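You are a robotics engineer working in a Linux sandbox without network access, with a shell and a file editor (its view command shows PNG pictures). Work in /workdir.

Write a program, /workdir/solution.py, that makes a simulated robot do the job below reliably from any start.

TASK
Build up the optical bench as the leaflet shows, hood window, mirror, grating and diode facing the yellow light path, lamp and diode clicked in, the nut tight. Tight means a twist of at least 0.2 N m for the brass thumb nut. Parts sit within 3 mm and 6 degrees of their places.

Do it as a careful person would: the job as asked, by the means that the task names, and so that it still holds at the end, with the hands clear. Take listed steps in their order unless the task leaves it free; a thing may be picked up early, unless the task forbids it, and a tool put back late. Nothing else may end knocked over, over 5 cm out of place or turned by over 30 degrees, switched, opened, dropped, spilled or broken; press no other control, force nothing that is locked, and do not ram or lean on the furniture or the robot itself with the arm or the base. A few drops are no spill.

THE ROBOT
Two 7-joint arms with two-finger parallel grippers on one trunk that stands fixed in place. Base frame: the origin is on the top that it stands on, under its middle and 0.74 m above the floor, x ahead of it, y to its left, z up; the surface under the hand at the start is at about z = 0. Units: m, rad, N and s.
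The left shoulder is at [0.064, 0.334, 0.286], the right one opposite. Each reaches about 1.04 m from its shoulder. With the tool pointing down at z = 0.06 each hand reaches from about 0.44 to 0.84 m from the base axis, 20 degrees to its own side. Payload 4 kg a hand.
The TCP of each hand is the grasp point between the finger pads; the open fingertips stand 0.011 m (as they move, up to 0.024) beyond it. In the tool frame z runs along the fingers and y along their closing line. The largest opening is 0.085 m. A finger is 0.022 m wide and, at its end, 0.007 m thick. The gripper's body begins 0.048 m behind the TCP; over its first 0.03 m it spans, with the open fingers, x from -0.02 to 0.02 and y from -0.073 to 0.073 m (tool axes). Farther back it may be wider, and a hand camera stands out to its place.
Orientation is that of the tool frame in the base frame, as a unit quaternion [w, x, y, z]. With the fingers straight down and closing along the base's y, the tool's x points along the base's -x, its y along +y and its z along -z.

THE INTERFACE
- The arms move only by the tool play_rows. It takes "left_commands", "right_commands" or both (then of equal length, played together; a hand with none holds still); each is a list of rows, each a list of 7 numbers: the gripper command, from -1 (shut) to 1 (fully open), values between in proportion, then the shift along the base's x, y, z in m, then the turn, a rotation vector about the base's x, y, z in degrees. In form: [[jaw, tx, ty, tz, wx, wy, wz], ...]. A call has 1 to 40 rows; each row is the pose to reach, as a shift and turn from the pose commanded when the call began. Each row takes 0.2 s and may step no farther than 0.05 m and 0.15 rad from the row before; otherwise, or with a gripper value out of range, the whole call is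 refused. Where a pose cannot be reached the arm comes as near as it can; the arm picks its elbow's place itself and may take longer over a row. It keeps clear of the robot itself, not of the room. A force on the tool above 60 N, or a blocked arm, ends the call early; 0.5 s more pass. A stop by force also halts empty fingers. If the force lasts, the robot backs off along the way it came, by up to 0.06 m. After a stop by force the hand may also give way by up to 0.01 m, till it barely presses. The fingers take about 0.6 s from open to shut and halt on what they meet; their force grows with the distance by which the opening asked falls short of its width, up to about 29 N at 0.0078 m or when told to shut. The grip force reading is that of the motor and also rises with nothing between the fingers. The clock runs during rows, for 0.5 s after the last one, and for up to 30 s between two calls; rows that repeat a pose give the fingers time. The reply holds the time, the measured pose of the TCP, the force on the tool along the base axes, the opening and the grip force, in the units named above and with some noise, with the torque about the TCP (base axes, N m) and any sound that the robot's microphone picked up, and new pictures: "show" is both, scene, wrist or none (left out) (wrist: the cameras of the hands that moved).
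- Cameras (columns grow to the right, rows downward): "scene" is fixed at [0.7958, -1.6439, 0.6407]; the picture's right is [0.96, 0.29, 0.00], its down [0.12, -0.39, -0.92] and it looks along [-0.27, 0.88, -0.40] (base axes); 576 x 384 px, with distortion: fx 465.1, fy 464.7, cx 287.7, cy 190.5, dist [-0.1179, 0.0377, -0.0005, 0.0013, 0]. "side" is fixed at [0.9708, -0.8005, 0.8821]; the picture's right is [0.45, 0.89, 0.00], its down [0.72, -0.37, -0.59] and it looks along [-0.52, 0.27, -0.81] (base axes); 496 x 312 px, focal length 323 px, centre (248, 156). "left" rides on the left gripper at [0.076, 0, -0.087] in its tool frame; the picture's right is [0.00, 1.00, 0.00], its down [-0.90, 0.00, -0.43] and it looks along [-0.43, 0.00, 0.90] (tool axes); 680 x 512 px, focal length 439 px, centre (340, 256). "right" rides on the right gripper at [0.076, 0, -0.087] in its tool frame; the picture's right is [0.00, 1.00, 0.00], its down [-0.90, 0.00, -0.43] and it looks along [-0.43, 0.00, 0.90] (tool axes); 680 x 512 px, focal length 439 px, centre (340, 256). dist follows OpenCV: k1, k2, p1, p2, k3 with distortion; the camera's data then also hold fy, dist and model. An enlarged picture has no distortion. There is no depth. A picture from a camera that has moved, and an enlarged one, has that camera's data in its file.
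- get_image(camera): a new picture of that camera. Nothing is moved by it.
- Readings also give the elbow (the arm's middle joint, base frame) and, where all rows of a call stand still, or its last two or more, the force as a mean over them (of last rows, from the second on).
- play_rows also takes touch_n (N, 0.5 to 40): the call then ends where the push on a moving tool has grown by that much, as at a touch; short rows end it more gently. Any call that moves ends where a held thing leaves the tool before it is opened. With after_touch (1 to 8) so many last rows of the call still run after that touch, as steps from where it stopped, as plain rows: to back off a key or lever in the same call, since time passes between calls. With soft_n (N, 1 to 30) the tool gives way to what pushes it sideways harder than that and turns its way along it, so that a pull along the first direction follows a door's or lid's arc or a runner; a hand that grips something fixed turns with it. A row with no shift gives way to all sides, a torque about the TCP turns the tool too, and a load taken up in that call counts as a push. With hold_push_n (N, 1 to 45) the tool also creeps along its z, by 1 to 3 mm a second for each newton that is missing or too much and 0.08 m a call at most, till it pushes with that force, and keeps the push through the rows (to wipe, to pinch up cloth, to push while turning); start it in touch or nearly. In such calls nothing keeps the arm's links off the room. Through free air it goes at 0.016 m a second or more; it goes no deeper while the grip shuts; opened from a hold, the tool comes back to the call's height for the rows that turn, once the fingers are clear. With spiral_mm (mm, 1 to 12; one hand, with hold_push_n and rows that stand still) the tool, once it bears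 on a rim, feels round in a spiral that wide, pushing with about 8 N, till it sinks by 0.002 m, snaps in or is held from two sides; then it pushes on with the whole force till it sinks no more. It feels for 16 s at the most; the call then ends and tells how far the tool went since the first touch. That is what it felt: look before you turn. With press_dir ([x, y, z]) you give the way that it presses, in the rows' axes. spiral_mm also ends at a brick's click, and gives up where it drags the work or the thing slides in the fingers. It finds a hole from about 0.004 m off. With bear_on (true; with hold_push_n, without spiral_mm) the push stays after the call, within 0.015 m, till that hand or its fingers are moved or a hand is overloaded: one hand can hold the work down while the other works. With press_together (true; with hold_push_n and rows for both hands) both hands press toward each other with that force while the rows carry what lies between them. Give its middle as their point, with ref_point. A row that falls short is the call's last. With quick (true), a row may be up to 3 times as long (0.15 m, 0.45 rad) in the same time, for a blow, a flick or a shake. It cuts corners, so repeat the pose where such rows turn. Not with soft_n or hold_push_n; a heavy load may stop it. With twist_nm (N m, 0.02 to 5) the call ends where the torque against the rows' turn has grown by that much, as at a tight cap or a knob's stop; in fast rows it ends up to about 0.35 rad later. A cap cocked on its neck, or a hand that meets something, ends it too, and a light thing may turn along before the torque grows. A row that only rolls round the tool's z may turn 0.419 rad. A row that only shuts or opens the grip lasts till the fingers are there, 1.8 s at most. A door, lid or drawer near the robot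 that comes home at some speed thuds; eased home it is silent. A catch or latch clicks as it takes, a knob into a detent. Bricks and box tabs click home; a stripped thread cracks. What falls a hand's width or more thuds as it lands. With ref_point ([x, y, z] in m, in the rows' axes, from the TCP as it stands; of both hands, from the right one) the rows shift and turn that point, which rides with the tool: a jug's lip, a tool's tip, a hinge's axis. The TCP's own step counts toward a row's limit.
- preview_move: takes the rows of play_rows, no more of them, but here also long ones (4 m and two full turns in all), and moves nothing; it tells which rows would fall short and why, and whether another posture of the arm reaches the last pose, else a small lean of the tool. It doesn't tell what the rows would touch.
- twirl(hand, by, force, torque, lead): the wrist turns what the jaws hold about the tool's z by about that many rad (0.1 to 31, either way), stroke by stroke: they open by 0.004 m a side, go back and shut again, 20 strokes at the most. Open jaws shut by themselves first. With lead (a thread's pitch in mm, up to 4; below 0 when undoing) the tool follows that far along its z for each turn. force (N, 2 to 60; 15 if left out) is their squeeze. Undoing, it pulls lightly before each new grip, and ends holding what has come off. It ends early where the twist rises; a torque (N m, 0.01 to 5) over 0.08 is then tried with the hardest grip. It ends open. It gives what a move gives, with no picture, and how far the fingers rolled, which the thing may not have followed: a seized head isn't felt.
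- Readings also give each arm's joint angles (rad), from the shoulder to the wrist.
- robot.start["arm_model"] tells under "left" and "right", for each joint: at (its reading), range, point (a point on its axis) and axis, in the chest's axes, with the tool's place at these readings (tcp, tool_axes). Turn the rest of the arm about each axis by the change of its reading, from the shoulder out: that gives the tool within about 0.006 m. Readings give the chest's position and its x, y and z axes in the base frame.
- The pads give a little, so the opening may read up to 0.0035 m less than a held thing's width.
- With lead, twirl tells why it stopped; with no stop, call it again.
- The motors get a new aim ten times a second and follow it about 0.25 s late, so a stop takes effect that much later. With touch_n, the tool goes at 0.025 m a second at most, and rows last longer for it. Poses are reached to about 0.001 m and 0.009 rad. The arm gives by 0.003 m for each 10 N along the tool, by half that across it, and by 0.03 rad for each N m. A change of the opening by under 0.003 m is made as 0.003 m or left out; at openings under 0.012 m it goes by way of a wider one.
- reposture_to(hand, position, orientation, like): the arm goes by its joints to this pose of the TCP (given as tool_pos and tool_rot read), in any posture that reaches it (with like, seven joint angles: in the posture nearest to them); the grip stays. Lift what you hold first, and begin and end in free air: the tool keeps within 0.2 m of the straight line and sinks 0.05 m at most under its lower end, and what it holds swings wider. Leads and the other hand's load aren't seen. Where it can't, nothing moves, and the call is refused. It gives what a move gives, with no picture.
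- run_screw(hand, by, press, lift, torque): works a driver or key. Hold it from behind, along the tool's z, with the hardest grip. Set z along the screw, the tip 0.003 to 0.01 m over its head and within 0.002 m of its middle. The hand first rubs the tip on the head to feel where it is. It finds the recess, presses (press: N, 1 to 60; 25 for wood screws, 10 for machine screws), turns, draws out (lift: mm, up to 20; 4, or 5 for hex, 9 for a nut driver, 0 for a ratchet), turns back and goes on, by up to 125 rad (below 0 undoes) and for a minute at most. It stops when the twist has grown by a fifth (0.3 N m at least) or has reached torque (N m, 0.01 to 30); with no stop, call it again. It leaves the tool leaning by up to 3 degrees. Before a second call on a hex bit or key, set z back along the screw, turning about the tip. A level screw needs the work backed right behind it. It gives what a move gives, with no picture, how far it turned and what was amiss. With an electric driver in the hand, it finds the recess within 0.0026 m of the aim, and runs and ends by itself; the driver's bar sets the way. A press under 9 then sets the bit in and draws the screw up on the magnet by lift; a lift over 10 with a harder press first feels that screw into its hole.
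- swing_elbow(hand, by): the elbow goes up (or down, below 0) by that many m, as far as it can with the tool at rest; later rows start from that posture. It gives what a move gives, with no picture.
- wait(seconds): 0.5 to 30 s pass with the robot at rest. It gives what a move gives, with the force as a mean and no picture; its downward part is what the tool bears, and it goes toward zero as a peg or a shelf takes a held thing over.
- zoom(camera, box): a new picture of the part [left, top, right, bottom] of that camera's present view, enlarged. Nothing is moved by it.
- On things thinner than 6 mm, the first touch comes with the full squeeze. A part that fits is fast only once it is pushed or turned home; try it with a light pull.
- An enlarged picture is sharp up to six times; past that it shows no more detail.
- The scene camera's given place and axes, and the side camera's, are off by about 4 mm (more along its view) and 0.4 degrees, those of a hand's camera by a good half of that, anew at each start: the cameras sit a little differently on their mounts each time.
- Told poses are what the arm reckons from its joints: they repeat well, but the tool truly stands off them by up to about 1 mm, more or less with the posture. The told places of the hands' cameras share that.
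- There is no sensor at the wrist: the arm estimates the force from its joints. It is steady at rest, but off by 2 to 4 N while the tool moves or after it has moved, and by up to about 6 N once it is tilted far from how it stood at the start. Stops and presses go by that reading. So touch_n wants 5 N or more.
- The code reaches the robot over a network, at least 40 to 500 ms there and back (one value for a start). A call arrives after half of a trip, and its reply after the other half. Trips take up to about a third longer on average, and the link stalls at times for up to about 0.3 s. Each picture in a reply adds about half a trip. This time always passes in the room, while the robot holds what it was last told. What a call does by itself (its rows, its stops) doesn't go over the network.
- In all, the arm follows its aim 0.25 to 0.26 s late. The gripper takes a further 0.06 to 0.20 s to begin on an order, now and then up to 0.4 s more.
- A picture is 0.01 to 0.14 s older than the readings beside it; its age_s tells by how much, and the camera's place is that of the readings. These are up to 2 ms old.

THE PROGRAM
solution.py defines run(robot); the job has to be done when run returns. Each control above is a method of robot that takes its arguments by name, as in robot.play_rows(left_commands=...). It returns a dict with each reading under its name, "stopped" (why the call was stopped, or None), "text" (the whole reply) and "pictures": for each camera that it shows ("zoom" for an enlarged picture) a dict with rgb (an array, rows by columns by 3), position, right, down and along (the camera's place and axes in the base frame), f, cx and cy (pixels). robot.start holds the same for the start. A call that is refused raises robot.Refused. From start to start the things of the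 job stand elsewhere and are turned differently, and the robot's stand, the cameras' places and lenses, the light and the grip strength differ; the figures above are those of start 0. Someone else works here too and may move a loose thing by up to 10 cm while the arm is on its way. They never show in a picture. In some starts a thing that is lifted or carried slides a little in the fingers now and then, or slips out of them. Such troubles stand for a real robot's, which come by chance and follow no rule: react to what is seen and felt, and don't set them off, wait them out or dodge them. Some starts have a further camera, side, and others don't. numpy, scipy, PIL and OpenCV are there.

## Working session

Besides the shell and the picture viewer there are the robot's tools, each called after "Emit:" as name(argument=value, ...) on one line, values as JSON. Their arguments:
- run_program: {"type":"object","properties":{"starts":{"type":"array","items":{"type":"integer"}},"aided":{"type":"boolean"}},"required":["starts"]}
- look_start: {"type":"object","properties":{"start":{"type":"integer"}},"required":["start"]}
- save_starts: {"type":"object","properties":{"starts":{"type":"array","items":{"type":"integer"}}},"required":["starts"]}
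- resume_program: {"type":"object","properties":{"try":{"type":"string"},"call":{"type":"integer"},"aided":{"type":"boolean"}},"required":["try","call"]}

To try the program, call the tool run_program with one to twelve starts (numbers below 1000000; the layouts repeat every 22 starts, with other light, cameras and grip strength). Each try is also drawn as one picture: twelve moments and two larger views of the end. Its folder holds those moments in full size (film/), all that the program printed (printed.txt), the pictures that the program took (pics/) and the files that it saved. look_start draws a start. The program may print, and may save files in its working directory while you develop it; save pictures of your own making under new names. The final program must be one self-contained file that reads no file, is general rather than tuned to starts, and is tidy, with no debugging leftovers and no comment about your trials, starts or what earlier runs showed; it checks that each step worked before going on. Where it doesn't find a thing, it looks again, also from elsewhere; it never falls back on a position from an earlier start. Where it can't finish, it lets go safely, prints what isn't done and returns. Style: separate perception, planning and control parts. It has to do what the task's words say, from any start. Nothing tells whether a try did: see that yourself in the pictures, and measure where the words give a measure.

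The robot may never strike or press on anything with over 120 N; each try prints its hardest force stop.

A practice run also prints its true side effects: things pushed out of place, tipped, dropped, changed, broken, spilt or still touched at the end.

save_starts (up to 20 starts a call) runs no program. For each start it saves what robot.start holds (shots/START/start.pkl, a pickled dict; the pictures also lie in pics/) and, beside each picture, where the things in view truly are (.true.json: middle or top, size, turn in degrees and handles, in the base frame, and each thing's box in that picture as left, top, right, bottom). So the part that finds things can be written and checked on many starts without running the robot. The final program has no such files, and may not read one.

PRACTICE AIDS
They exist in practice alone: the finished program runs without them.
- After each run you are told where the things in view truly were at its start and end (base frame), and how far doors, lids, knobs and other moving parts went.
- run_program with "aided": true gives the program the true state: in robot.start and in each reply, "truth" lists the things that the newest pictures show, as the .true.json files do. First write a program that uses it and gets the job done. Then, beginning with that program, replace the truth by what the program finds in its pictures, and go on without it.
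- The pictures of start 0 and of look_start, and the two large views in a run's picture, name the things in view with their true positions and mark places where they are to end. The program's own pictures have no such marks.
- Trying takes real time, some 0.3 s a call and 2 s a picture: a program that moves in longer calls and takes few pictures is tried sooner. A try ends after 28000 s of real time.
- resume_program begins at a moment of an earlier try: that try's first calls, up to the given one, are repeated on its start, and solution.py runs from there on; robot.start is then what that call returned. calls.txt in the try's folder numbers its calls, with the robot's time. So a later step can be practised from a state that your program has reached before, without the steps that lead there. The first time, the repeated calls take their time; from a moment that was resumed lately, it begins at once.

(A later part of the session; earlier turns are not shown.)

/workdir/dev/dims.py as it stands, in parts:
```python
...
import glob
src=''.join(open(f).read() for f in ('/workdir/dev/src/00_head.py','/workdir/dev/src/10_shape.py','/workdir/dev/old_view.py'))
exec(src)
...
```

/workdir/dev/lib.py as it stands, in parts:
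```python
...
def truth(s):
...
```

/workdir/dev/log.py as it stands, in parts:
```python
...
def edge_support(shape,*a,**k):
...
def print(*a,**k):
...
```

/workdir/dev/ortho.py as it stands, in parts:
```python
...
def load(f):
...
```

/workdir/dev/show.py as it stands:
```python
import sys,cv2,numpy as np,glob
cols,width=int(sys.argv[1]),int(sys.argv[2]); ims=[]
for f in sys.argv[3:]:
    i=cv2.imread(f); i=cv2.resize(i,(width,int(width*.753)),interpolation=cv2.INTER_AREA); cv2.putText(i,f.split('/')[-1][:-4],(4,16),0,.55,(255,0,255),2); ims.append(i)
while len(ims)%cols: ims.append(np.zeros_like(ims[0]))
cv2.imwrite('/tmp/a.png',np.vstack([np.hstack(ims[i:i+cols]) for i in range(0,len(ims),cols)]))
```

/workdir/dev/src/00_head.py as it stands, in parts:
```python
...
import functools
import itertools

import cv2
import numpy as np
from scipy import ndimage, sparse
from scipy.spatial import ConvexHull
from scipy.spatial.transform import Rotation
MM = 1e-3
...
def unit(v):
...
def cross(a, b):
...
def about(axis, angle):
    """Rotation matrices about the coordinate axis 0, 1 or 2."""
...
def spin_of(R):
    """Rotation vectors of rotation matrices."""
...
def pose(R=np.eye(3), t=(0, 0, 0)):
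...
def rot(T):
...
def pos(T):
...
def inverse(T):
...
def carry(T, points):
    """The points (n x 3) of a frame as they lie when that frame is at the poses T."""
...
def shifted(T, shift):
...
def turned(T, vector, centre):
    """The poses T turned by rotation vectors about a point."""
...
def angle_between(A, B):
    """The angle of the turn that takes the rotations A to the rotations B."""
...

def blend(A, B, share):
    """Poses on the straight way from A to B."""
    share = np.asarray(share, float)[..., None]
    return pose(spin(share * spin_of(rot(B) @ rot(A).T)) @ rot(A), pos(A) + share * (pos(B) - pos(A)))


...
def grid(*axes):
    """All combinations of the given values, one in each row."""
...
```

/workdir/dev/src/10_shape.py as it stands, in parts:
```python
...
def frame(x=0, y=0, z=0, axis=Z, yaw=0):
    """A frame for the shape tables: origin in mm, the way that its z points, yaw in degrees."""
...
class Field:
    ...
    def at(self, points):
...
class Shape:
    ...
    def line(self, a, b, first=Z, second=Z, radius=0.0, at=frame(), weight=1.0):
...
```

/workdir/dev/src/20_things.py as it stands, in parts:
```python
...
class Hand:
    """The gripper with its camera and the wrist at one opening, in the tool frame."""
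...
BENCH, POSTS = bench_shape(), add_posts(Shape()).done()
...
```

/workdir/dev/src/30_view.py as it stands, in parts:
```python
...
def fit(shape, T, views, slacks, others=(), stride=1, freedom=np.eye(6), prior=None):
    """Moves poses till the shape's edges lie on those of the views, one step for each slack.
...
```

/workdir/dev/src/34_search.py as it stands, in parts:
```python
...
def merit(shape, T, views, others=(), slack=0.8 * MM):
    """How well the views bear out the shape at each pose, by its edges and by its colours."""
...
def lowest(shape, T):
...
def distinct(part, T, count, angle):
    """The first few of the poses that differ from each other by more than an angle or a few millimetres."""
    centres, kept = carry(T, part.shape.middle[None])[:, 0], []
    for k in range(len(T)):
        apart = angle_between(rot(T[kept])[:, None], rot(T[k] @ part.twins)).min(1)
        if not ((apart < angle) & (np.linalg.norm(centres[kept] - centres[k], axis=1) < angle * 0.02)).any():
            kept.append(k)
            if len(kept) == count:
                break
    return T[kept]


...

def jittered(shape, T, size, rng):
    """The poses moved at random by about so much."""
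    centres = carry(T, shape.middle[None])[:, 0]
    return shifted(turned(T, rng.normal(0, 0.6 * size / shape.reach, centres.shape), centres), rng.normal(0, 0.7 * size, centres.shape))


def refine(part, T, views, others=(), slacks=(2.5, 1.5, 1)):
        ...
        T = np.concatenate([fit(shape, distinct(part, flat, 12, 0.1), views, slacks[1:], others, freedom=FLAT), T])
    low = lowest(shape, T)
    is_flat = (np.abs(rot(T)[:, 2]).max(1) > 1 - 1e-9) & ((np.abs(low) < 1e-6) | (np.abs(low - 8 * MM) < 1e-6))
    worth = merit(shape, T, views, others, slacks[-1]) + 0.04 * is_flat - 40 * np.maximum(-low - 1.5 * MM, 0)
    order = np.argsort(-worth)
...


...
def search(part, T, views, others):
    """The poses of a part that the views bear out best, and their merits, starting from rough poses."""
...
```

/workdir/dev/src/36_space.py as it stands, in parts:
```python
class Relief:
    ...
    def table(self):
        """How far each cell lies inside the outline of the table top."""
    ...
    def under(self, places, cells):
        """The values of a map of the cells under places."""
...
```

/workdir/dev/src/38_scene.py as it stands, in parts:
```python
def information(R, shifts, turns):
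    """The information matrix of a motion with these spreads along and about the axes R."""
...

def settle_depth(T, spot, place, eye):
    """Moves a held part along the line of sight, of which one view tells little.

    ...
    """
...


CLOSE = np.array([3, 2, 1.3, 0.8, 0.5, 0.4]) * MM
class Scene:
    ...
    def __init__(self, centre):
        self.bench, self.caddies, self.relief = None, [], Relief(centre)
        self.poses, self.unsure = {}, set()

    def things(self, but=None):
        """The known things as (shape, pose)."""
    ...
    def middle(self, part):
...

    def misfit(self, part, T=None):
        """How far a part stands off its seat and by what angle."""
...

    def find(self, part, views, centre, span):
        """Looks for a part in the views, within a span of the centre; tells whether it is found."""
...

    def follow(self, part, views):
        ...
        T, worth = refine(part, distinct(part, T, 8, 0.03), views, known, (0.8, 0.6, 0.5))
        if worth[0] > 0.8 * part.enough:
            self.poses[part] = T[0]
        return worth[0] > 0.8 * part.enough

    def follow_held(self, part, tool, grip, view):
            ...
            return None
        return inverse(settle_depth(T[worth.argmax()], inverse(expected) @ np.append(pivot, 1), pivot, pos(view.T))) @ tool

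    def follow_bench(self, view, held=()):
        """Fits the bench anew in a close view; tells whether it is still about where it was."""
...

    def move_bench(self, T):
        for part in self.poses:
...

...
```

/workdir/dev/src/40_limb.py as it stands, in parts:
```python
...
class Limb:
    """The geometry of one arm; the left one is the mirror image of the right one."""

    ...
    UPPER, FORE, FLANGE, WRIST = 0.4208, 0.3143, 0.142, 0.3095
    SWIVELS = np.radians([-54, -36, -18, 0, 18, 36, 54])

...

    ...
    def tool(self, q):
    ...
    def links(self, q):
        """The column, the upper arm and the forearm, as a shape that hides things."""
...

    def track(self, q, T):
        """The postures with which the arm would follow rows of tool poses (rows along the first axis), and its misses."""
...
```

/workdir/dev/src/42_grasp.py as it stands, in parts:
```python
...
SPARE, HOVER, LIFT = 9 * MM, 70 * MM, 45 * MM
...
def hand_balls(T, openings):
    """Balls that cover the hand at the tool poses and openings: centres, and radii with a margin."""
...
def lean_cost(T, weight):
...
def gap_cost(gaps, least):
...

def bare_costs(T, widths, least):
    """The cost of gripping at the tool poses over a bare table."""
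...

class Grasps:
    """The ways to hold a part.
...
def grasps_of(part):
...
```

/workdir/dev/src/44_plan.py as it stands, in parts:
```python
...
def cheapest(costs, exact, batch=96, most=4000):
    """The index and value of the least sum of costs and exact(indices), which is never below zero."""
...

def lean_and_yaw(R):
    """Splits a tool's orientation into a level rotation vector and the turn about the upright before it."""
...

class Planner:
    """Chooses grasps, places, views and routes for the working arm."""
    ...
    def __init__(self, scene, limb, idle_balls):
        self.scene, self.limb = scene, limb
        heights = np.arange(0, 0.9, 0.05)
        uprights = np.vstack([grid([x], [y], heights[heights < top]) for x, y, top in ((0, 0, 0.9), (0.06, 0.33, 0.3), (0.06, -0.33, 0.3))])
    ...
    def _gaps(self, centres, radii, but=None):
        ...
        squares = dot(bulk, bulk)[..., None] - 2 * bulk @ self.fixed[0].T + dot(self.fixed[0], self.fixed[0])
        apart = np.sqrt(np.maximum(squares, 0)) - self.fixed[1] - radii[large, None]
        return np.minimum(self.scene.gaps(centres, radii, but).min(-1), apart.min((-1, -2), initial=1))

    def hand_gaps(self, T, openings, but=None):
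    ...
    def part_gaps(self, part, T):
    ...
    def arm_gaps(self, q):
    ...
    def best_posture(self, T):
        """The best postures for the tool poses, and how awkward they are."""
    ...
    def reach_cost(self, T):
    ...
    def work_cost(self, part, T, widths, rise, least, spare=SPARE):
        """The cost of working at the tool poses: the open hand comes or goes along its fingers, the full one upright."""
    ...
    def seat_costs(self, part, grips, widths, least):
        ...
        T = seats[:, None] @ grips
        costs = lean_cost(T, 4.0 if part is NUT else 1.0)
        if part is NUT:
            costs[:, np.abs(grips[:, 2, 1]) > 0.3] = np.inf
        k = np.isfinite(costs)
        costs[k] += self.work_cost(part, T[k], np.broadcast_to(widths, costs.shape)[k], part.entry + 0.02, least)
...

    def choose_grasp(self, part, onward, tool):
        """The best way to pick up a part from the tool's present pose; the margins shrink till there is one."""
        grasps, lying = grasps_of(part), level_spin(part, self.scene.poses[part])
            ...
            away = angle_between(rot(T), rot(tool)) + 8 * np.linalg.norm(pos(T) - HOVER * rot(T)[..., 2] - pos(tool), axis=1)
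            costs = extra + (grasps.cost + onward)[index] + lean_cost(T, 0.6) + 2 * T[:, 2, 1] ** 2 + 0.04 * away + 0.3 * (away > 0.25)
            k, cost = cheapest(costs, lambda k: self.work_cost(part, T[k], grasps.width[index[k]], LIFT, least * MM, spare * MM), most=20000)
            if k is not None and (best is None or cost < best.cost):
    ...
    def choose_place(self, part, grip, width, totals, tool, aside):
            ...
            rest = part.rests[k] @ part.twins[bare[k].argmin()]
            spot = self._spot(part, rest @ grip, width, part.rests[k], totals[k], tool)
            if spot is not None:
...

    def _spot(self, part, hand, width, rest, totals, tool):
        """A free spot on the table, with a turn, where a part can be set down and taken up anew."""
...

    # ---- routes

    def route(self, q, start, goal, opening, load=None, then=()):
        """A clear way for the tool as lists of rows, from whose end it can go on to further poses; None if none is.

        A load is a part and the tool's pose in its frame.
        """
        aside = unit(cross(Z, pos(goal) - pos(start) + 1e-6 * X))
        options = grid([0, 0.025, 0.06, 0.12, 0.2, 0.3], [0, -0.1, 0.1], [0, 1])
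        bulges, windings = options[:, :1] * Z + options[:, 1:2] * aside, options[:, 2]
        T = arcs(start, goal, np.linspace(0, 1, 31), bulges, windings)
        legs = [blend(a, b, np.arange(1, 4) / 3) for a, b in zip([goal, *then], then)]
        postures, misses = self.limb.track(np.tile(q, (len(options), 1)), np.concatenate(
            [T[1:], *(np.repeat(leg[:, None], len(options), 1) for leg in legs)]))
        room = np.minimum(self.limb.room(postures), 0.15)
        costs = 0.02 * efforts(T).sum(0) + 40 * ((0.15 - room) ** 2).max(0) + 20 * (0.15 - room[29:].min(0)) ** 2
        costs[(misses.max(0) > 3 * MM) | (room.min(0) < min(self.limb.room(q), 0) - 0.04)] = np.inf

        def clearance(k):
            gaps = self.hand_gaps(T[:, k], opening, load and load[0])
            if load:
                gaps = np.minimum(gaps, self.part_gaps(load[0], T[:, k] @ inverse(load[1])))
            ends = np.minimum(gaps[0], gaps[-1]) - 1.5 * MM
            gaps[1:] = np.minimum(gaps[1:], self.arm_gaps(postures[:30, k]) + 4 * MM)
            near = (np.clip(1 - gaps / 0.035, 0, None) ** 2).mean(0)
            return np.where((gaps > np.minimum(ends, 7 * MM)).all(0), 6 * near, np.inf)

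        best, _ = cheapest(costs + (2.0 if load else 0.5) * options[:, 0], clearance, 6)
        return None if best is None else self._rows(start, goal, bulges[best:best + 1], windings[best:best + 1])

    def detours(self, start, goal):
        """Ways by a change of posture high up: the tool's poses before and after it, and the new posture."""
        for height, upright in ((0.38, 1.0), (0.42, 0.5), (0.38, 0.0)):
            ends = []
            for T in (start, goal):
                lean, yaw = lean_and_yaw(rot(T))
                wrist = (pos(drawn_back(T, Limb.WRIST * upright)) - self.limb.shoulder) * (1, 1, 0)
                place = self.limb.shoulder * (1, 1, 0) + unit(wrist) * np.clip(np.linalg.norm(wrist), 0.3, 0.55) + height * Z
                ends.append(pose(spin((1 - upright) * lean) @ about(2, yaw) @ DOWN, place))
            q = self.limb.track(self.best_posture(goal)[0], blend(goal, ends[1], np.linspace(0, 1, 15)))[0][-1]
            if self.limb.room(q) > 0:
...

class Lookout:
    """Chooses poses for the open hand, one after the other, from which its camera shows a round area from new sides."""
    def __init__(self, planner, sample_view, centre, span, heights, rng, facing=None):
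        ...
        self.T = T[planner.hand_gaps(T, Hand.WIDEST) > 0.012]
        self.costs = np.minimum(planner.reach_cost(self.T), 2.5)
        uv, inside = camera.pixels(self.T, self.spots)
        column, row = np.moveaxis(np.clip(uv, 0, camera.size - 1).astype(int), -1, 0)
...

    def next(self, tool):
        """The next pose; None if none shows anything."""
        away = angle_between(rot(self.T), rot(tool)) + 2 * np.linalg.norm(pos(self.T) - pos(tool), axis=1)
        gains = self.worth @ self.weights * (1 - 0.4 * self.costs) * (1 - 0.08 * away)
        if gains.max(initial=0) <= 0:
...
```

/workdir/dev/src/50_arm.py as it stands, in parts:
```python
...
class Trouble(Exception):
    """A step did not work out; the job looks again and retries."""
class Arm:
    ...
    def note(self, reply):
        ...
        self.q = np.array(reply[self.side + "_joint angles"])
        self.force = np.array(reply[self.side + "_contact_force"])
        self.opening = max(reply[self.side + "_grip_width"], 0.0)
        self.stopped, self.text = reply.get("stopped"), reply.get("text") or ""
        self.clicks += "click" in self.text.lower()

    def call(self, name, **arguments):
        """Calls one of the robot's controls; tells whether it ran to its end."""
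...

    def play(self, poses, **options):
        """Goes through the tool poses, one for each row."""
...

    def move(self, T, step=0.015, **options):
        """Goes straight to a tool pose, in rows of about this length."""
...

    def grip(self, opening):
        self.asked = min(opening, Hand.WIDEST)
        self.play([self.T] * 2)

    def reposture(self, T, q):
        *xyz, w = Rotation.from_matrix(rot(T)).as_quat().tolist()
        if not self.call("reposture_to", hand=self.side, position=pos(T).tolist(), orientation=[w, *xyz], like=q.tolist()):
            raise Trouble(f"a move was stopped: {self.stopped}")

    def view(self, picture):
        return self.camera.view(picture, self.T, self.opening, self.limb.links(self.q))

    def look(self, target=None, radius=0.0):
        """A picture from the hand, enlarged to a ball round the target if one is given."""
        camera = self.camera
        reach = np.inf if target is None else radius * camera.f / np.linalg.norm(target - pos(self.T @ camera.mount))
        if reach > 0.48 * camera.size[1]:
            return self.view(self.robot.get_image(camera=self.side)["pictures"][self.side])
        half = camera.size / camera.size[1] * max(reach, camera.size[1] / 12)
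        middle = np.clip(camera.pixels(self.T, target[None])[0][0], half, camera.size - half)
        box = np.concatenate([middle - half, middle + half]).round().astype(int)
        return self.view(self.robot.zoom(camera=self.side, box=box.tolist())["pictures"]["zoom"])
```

View /tmp/a.png

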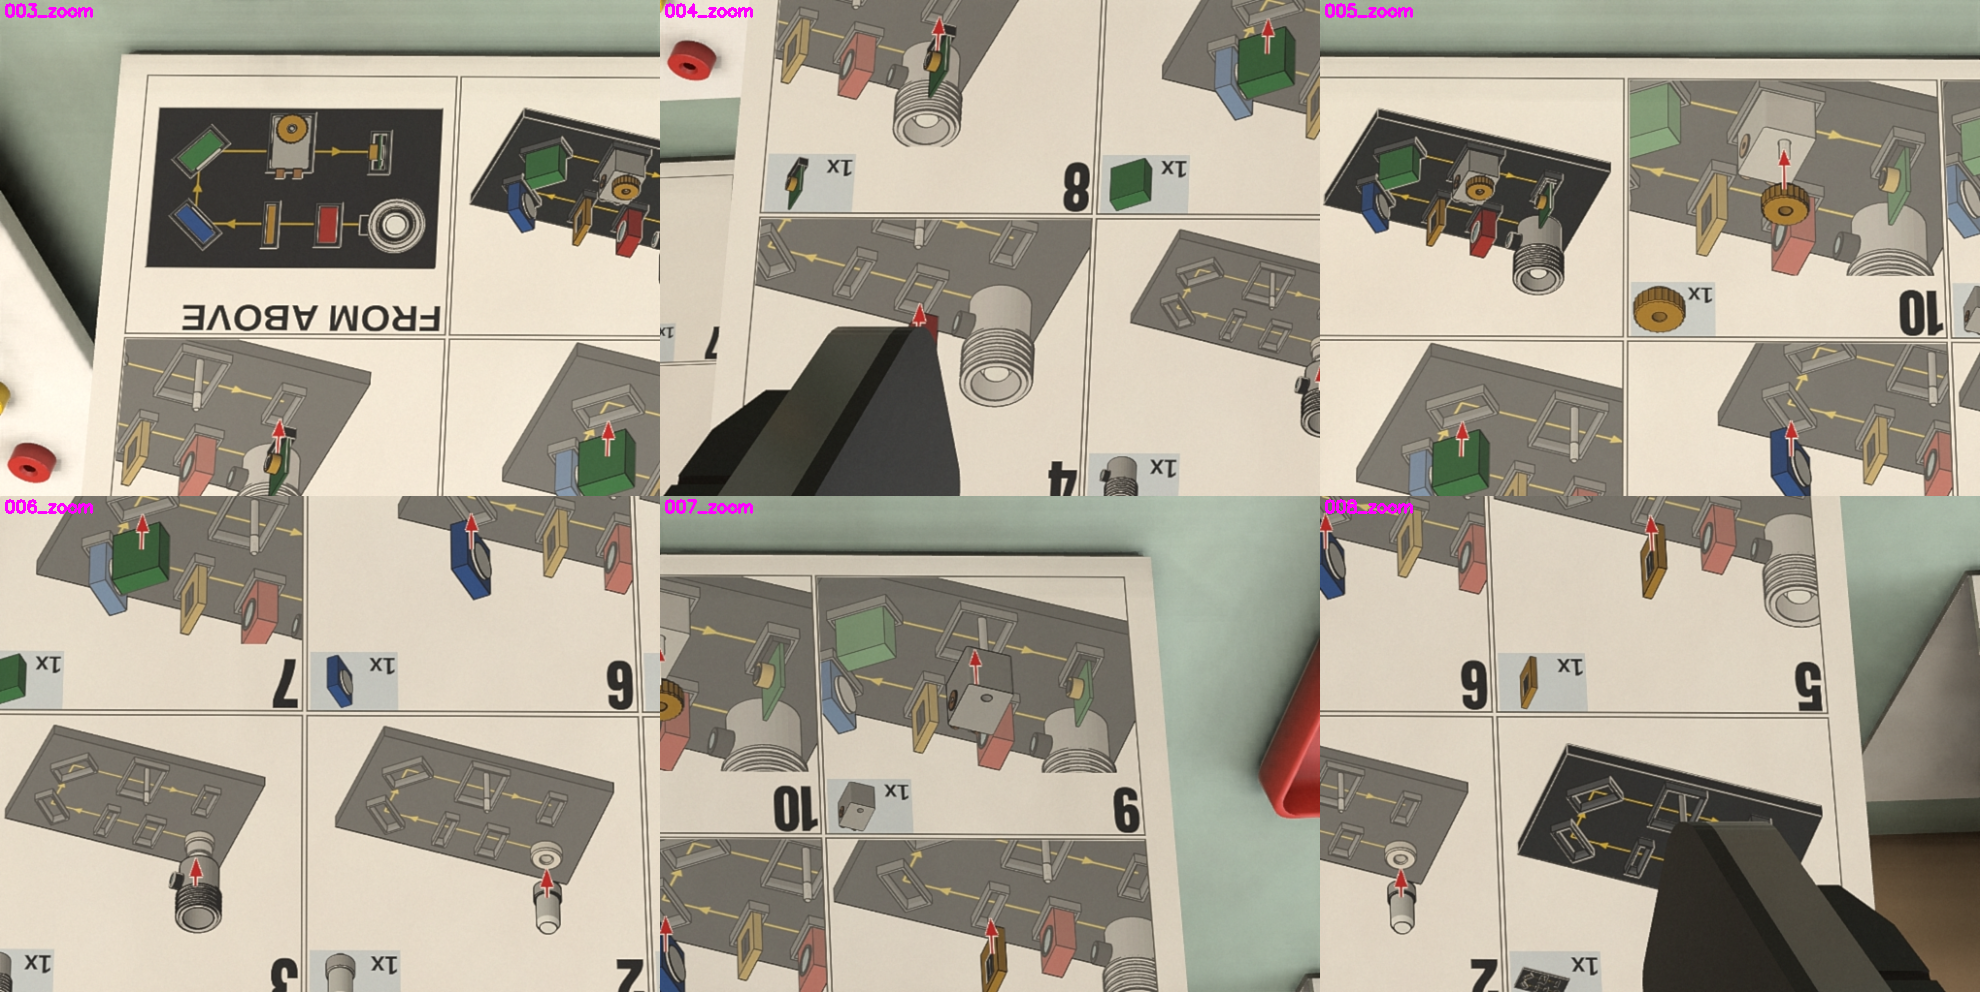

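```bash
cd /workdir; cp -r dev/src /tmp/src_v1; python3 - <<'EOF'
def cut(s,a,b,new):
    i=s.index(a); j=s.index(b,i) if b else len(s); return s[:i]+new+s[j:]
def sub(s,old,new):
    assert old in s,old[:60]; return s.replace(old,new,1)
p='dev/src/00_head.py'; s=open(p).read()
s=sub(s,'import itertools\n','import itertools\nimport re\n')
s=sub(s,'from scipy.spatial import ConvexHull','from scipy.sparse.csgraph import dijkstra\nfrom scipy.spatial import ConvexHull')
s=sub(s,'def blend(','''def apart(A, B):
    """How far poses lie apart, a turn counting by the sweep of a hand."""
    return np.linalg.norm(pos(A) - pos(B), axis=-1) + 0.1 * angle_between(rot(A), rot(B))


def blend(''')
open(p,'w').write(s)

p='dev/src/44_plan.py'; s=open(p).read()
s=cut(s,'def lean_and_yaw','class Planner','''def shortest_way(costs, exact):
    """The cheapest chain of nodes from 0 to 1.  An edge's cost grows by exact(i, j) once it is looked at."""
    is_known = np.eye(len(costs), dtype=bool)
    while True:
        totals, before = dijkstra(costs, indices=0, return_predecessors=True)
        if np.isinf(totals[1]):
            return None
        chain = [1]
        while chain[0]:
            chain.insert(0, before[chain[0]])
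        unknown = [edge for edge in zip(chain, chain[1:]) if not is_known[edge]]
        if not unknown:
            return chain
        i, j = unknown[-1]
        is_known[i, j] = is_known[j, i] = True
        costs[i, j] = costs[j, i] = costs[i, j] + exact(i, j)


''')
s=sub(s,'        self.scene, self.limb = scene, limb\n','        self.scene, self.limb, self.rng = scene, limb, np.random.default_rng(0)\n')
s=sub(s,'''        apart = np.sqrt(np.maximum(squares, 0)) - self.fixed[1] - radii[large, None]
        return np.minimum(self.scene.gaps(centres, radii, but).min(-1), apart.min((-1, -2), initial=1))''','''        gaps = np.sqrt(np.maximum(squares, 0)) - self.fixed[1] - radii[large, None]
        return np.minimum(self.scene.gaps(centres, radii, but).min(-1), gaps.min((-1, -2), initial=1))''')
s=cut(s,'    # ---- routes','class Lookout','''    # ---- routes

    def arrival(self, q, goal, then):
        """The best posture at a tool pose from which the arm can go on to further poses; None if there is none."""
        rows = np.concatenate([[goal] * 3, *(blend(a, b, np.arange(1, 4) / 3) for a, b in zip([goal, *then], then))])
        postures, misses = (a[2:] for a in self.limb.track(self.limb.postures(goal), rows))
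        room = self.limb.room(postures).min(0)
        costs = (8 * np.maximum(0.29 - room, 0) ** 2 + 0.8 * Limb.SWIVELS ** 2 + 0.1 * np.abs(postures[0] - q).max(-1)
                 + gap_cost(self.arm_gaps(postures).min(0) / 8, 0))
        costs[(misses.max(0) > 2 * MM) | (room < -0.04)] = np.inf
        return postures[0, costs.argmin()] if np.isfinite(costs.min()) else None

    def route(self, q, last, opening, load=None):
        """Postures between which the joints can go straight from q to the last one; None if no way is clear.

        A load is a part and the tool's pose in its frame.  It is kept low and over the table.
        """
        limb, relief = self.limb, self.scene.relief

        def gaps_at(postures):
            T = limb.tool(postures)
            gaps = np.minimum(self.hand_gaps(T, opening), self.arm_gaps(postures) + 4 * MM)
            return np.minimum(gaps, self.part_gaps(load[0], T @ inverse(load[1]))) if load else gaps

        ends, bases = np.array([q, last]), np.array([q, last, (q + last) / 2])
        raised = shifted(limb.tool(bases), np.multiply.outer([[0.03], [0.07], [0.13], [0.2], [0.3]], Z))
        vias = limb.track(bases, raised)[0].reshape(-1, 7)
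        vias = np.concatenate([vias, vias.repeat(3, 0) + self.rng.normal(0, 0.3, (3 * len(vias), 7))])
        nodes = np.concatenate([ends, vias[(limb.room(vias) > -0.04) & (gaps_at(vias) > 0.01)][:36]])
        end_gaps, end_tools = gaps_at(ends), limb.tool(ends)

        def risk(i, j):
            postures = limb.between(nodes[i], nodes[j])
            T, gaps = limb.tool(postures), gaps_at(postures)
            if (gaps < np.minimum((end_gaps - 1.5 * MM + 0.1 * apart(T[:, None], end_tools)).min(1), 0.01)).any():
                return np.inf
            fall = 0.6 * T[:, 2, 3] + 0.3 * (relief.under(pos(T), relief.table) < 0.05) if load else 0
            return (0.35 * np.clip(1 - gaps / 0.035, 0, None) ** 2 + fall).sum()

        chain = shortest_way(1.2 + 3 * np.abs(nodes[:, None] - nodes).max(-1), risk)
        return chain and [stop for i, j in zip(chain, chain[1:]) for stop in self._stops(nodes[i], nodes[j])]

    def _stops(self, a, b):
        """Cuts the way between two postures in pieces on which the tool strays little from a straight line."""
        path = pos(self.limb.tool(np.linspace(a, b, 15)))
        stray = np.linalg.norm(path - np.linspace(path[0], path[-1], 15), axis=1).max()
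        if stray < 0.13 and path[:, 2].min() > path[[0, -1], 2].min() - 0.03:
            return [b]
        return self._stops(a, (a + b) / 2) + self._stops((a + b) / 2, b)


''')
s=sub(s,'''    def choose_grasp(self, part, onward, tool):
        """The best way to pick up a part from the tool's present pose; the margins shrink till there is one."""''','''    def choose_grasp(self, part, onward, tool, failures):
        """The best way to pick up a part from the tool's present pose; the margins shrink till there is one.

        Grasps near the tool poses at which others have failed count as worse.
        """''')
s=sub(s,''' + 0.04 * away + 0.3 * (away > 0.25)
''',''' + 0.06 * away + 0.5 * (away > 0.25)
            costs += sum(2.0 * (apart(T, failure) < 0.04) for failure in failures)
''')
s=sub(s,'''        costs = lean_cost(T, 4.0 if part is NUT else 1.0)
        if part is NUT:
            costs[:, np.abs(grips[:, 2, 1]) > 0.3] = np.inf
''','''        costs = lean_cost(T, 1.0)
''')
s=cut(s,'    def _spot','    # ---- routes','''    def free_spots(self, part, hand, tool):
        """Frames on the table, of all turns, at which a part has room; and their costs, given the tool's pose in them."""
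        scene, steps = self.scene, np.arange(-0.4, 0.4, 0.02)
        spots = grid(steps, steps, [0.0]) + pos(scene.bench) * (1, 1, 0)
        room = np.min([scene.gaps(spots + h * Z, 0.0, part, table=False) for h in (6 * MM, 20 * MM)], 0) - part.shape.reach
        edge = scene.relief.under(spots, scene.relief.table)
        costs = (np.where((room > 0) & (edge > 0.06) & scene.relief.under(spots, scene.relief.on_table), 0, np.inf)
                 + 30 * np.maximum(0.025 - room, 0) + 12 * np.maximum(0.13 - edge, 0)
                 + 1.2 * np.linalg.norm(spots - pos(tool), axis=1) + 0.8 * np.linalg.norm(spots - pos(scene.bench), axis=1))
        places = pose(about(2, np.arange(16) * np.pi / 8), spots[:, None]).reshape(-1, 4, 4)
        return places, costs.repeat(16) + 0.06 * angle_between(rot(places) @ rot(hand), rot(tool))

    def _regrasp_spot(self, part, hand, width, rest, totals, tool):
        """A free spot where a part can be set down in one of its rests and taken up anew."""
        grasps, (places, costs) = grasps_of(part), self.free_spots(part, hand, tool)
        order = np.argsort(totals)[:np.isfinite(totals).sum()]
        again = rest @ grasps.T[order]
        kinds = np.sort(np.unique(np.round(rot(again)[:, 2, ::2] * 5), axis=0, return_index=True)[1])[:5]

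        def both_ways(k):
            down, up = self.work_cost(part, places[k] @ hand, width, LIFT, -0.6 * MM), np.full(len(k), self.REGRASP + 2)
            for kind in kinds:
                extra = totals[order[kind]] - totals[order[0]]
                i = np.flatnonzero(np.isfinite(down) & (up > extra + 0.5))
                up[i] = np.minimum(up[i], extra + self.work_cost(part, places[k[i]] @ again[kind], grasps.width[order[kind]], LIFT, 0.0))
            return down + up

        best, _ = cheapest(costs, both_ways)
        return None if best is None else places[best]

    def drop_off(self, part, grip, width, tool):
        """A tool pose, leaning as the present one does, at which a held part touches a free spot; None if none is."""
        hand = shifted(tool, -carry(tool @ inverse(grip), part.shape.middle[None])[0] * (1, 1, 0)
                       - lowest(part.shape, tool @ inverse(grip)) * Z)
        hand = shifted(hand, max(3 * MM - table_gaps(hand, width + SPARE), 0) * Z)
        places, costs = self.free_spots(part, hand, tool)
        best, _ = cheapest(costs, lambda k: self.work_cost(part, places[k] @ hand, width, LIFT, 0.0))
        return None if best is None else places[best] @ hand

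''')
s=sub(s,'spot = self._spot(','spot = self._regrasp_spot(')
s=sub(s,'''        self.costs = np.minimum(planner.reach_cost(self.T), 2.5)
''','''        self.postures, self.costs = planner.best_posture(self.T)[0], np.minimum(planner.reach_cost(self.T), 2.5)
''')
s=sub(s,'''    def next(self, tool):
        """The next pose; None if none shows anything."""
        away = angle_between(rot(self.T), rot(tool)) + 2 * np.linalg.norm(pos(self.T) - pos(tool), axis=1)
        gains = self.worth @ self.weights * (1 - 0.4 * self.costs) * (1 - 0.08 * away)''','''    def next(self, q):
        """The next pose for the arm at a posture; None if none shows anything."""
        gains = self.worth @ self.weights * (1 - 0.4 * self.costs) * (1 - 0.1 * np.abs(self.postures - q).max(-1))''')
open(p,'w').write(s)

p='dev/src/42_grasp.py'; s=open(p).read()
s=cut(s,'def bare_costs','class Grasps','''def table_gaps(T, openings):
    centres, radii = hand_balls(T, openings)
    return (centres[..., 2] - radii).min(-1)


def bare_costs(T, widths, least):
    """The cost of gripping at the tool poses over a bare table."""
    return lean_cost(T, 0.6) + gap_cost(table_gaps(T, widths), least)


''')
open(p,'w').write(s)

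p='dev/src/40_limb.py'; s=open(p).read()
s=sub(s,'    def track(','''    def between(self, a, b):
        """Postures on the joints' straight way, at which the hand lies no more than 2 cm apart."""
        return np.linspace(a, b, int(np.abs(b - a) @ self.LEVERS / 0.02) + 3)

    def track(''')
s=sub(s,'    SWIVELS =','    LEVERS = np.array([0.7, 0.7, 0.5, 0.55, 0.25, 0.3, 0.2])\n    SWIVELS =')
open(p,'w').write(s)

p='dev/src/34_search.py'; s=open(p).read()
s=sub(s,'''    low = lowest(shape, T)
    is_flat = (np.abs(rot(T)[:, 2]).max(1) > 1 - 1e-9) & ((np.abs(low) < 1e-6) | (np.abs(low - 8 * MM) < 1e-6))
    worth = merit(shape, T, views, others, slacks[-1]) + 0.04 * is_flat - 40 * np.maximum(-low - 1.5 * MM, 0)''','''    worth = merit(shape, T, views, others, slacks[-1]) + 0.04 * is_flat(shape, T) - 40 * np.maximum(-lowest(shape, T) - 1.5 * MM, 0)''')
s=sub(s,'def jittered','''def is_flat(shape, T):
    """Whether poses are such as laid_flat gives."""
    return (np.abs(rot(T)[..., 2, :]).max(-1) > 1 - 1e-9) & (np.abs(np.abs(lowest(shape, T) - 4 * MM) - 4 * MM) < 1e-6)


def jittered''')
s=s.replace('''        apart = angle_between(rot(T[kept])[:, None], rot(T[k] @ part.twins)).min(1)
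        if not ((apart < angle)''','''        turns = angle_between(rot(T[kept])[:, None], rot(T[k] @ part.twins)).min(1)
        if not ((turns < angle)''')
open(p,'w').write(s)

p='dev/src/38_scene.py'; s=open(p).read()
s=cut(s,'def settle_depth','CLOSE =','''def settle_depth(T, expected, place, eye, loose):
    """Moves a pose along the line of sight, of which one view tells little.

    The spot that is expected at a place is taken to be there, or to have moved along the loose ones of the base axes.
    """
    ray, slip = unit(place - eye), carry(T @ inverse(expected), place[None])[0] - place
    weights = ray / (0.5 * MM + 2 * np.linalg.norm(cross(slip, ray)) * loose) ** 2
    return shifted(T, -ray * (weights @ slip) / (weights @ ray + 1 / (4 * MM) ** 2))


''')
s=sub(s,'settle_depth(T[worth.argmax()], inverse(expected) @ np.append(pivot, 1), pivot, pos(view.T))','settle_depth(T[worth.argmax()], expected, pivot, pos(view.T), Z)')
s=sub(s,'''        if worth[0] > 0.8 * part.enough:
            self.poses[part] = T[0]
        return worth[0] > 0.8 * part.enough
''','''        if len(views) == 1 and not is_flat(part.shape, T[0]):
            T[0] = settle_depth(T[0], expected, self.middle(part), pos(views[0].T), X + Y)
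        if worth[0] > 0.8 * part.enough:
            self.poses[part] = T[0]
        return worth[0] > 0.8 * part.enough

    def review(self, part, views):
        """Fits a part anew in views from several sides, also other ways round; it is lost if they don't show it."""
        T, worth = search(part, self.poses[part][None], views, self.things(but=part))
        if worth[0] > 0.8 * part.enough:
            self.poses[part] = T[0]
        else:
            self.lose(part, self.middle(part))

    def lose(self, part, place):
        """Notes that a part is only known to be somewhere round a place."""
        self.poses.pop(part, None)
        self.lost[part] = np.array([place[0], place[1], 0.015])
''')
s=sub(s,'self.poses, self.unsure = {}, set()','self.poses, self.lost, self.unsure = {}, {}, set()')
s=cut(s,'    def misfit','    def find','''    def misfit(self, part):
        """The shift of a part's middle from its seat, in the seat's frame, and the angle by which it is turned."""
        T = inverse(self.bench @ part.seat) @ self.poses[part]
        angle = np.arccos(np.clip(T[2, 2], -1, 1)) if part.is_round else angle_between(rot(T), rot(part.twins)).min()
        return carry(T, part.shape.middle[None])[0] - part.shape.middle, angle

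    def is_seated(self, part):
        if part not in self.poses:
            return False
        shift, angle = self.misfit(part)
        return np.linalg.norm(shift) < 2.2 * MM and angle < np.radians(4)

    def is_started(self, part):
        """Whether a part stands in or on its seat, if not all the way down."""
        if part not in self.poses:
            return False
        shift, angle = self.misfit(part)
        return np.hypot(*shift[:2]) < 4 * MM and abs(shift[2]) < part.entry - 2.5 * MM and angle < np.radians(12)

''')
s=cut(s,'    def follow_bench','    def move_bench','''    def follow_bench(self, views):
        """Fits the bench anew in close views; tells whether it is still about where it was."""
        others = [(part.shape, T) for part, T in self.poses.items()]
        prior = self.bench, information(np.eye(3), (3 * MM, 3 * MM, 0.5 * MM), (1, 1, 0.02))
        starts = shifted(self.bench, grid([0, -3 * MM, 3 * MM], [0, -3 * MM, 3 * MM], [0]))
        T = fit(BENCH, starts, views, CLOSE[1:], others, freedom=np.eye(6)[:, [0, 1, 2, 5]], prior=prior)
        found, due = edge_support(BENCH, T, views, 0.5 * MM, others)
        share = found / (due + 0.02)
        if share.max() > 0.3:
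            self.move_bench(T[share.argmax()])
        return share.max() > 0.3

''')
open(p,'w').write(s)

p='dev/src/50_arm.py'; s=open(p).read()
s=sub(s,'''        self.clicks += "click" in self.text.lower()''','''        self.clicks += bool(re.search("heard:.*(snap|click)", reply.get("text") or ""))''')
s=sub(s,'''self.stopped, self.text = reply.get("stopped"), reply.get("text") or ""''','''self.stopped = reply.get("stopped")''')
s=sub(s,'''        self.force = np.array(reply[self.side + "_contact_force"])
''','')
s=cut(s,'    def play','    def move','''    def play(self, poses, origin=None, **options):
        """Goes through the tool poses, one for each row.  The origin is the commanded pose, if the arm has given way."""
        poses, origin = np.asarray(poses), self.T if origin is None else origin
        rows = np.column_stack([np.full(len(poses), np.clip(2 * self.asked / Hand.WIDEST - 1, -1, 1)), pos(poses) - pos(origin),
                                np.degrees(spin_of(rot(poses) @ rot(origin).T))])
        return self.call("play_rows", **{self.side + "_commands": rows.tolist()}, **options)

''')
s=cut(s,'    def off','    def view','''    def grip(self, opening):
        self.asked = min(opening, Hand.WIDEST)
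        self.play([self.T] * 2)

    def reposture(self, q):
        """Takes the joints straight to a posture; if the robot won't, the tool takes the same way in rows."""
        T = self.limb.tool(q)
        *xyz, w = Rotation.from_matrix(rot(T)).as_quat().tolist()
        try:
            self.call("reposture_to", hand=self.side, position=pos(T).tolist(), orientation=[w, *xyz], like=q.tolist())
        except Trouble:
            rows = self.limb.tool(self.limb.between(self.q, q))
            all(self.play(piece) for piece in np.array_split(rows, len(rows) // 40 + 1))
        if self.stopped or apart(self.T, T) > 0.012:
            raise Trouble(f"a move fell short: {self.stopped}")

    def press(self, T, force, origin):
        """Pushes straight down from a tool pose with about this force, going by how the arm gives, and comes back."""
        give = -0.15 * MM * force * (Z + T[2, 2] * rot(T)[:, 2])
        self.play(shifted(T, np.outer([0.2, 0.4, 0.6, 0.8, 1, 1, 1, 0.5, 0, 0], give)), origin)

''')
s=sub(s,'''    def view(self, picture):
        return self.camera.view(picture, self.T, self.opening, self.limb.links(self.q))''','''    def view(self, picture):
        return self.camera.view(picture, self.T, self.opening, self.limb.links(self.q))''')
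open(p,'w').write(s)
EOF
cat > /tmp/l15.py <<'EOF'
exec(open('/workdir/dev/data.py').read())
for s in range(22):
    t=truth(s)['optical bench']; B=pose(about(2,np.radians(t['yaw'])),np.array(t['centre'])*(1,1,0)); st=carry(B,np.array([[6,-50,78]])*MM)[0]
    print(s,st,'R %.3f L %.3f'%(np.hypot(st[0]-.06,st[1]+.33),np.hypot(st[0]-.06,st[1]-.33)))
EOF
python3 /tmp/l15.py
```

```text
0 [ 0.394 -0.537  0.078] R 0.393 L 0.929
1 [ 0.42  -0.692  0.078] R 0.511 L 1.084
2 [ 0.539 -0.604  0.078] R 0.552 L 1.050
3 [ 0.427 -0.588  0.078] R 0.449 L 0.989
4 [ 0.475 -0.582  0.078] R 0.486 L 1.003
5 [ 0.396 -0.61   0.078] R 0.438 L 0.999
6 [ 0.505 -0.575  0.078] R 0.508 L 1.009
7 [ 0.443 -0.661  0.078] R 0.507 L 1.063
8 [ 0.449 -0.551  0.078] R 0.447 L 0.963
9 [ 0.449 -0.626  0.078] R 0.489 L 1.032
10 [ 0.508 -0.56   0.078] R 0.504 L 0.996
11 [ 0.441 -0.525  0.078] R 0.428 L 0.936
12 [ 0.416 -0.531  0.078] R 0.409 L 0.932
13 [0.508 0.509 0.078] R 0.951 L 0.482
14 [ 0.358 -0.534  0.078] R 0.361 L 0.914
15 [ 0.151 -0.403  0.078] R 0.117 L 0.739
16 [0.453 0.616 0.078] R 1.025 L 0.486
17 [ 0.403 -0.57   0.078] R 0.419 L 0.963
18 [ 0.517 -0.572  0.078] R 0.517 L 1.011
19 [ 0.416 -0.534  0.078] R 0.410 L 0.934
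20 [ 0.478 -0.583  0.078] R 0.489 L 1.005
21 [ 0.436 -0.517  0.078] R 0.420 L 0.926
```

```bash
cd /workdir; ls shots/15/pics runs/010_start15/pics | head -60; python3 dev/show.py 2 800 shots/15/pics/*scene.png $(ls runs/010_start15/pics/*.png | sed -n '2p;4p;7p')
```

```text
runs/010_start15/pics:
000_left.json
000_left.png
000_right.json
000_right.png
000_scene.json
000_scene.png
000_side.json
000_side.png
007_right.json
007_right.png
012_right.json
012_right.png
016_right.json
016_right.png
021_right.json
021_right.png
024_right.json
024_right.png
028_right.json
028_right.png
033_right.json
033_right.png
037_right.json
037_right.png
040_right.json
040_right.png

shots/15/pics:
000_left.json
000_left.png
000_left.true.json
000_right.json
000_right.png
000_right.true.json
000_scene.json
000_scene.png
000_scene.true.json
000_side.json
000_side.png
000_side.true.json
```

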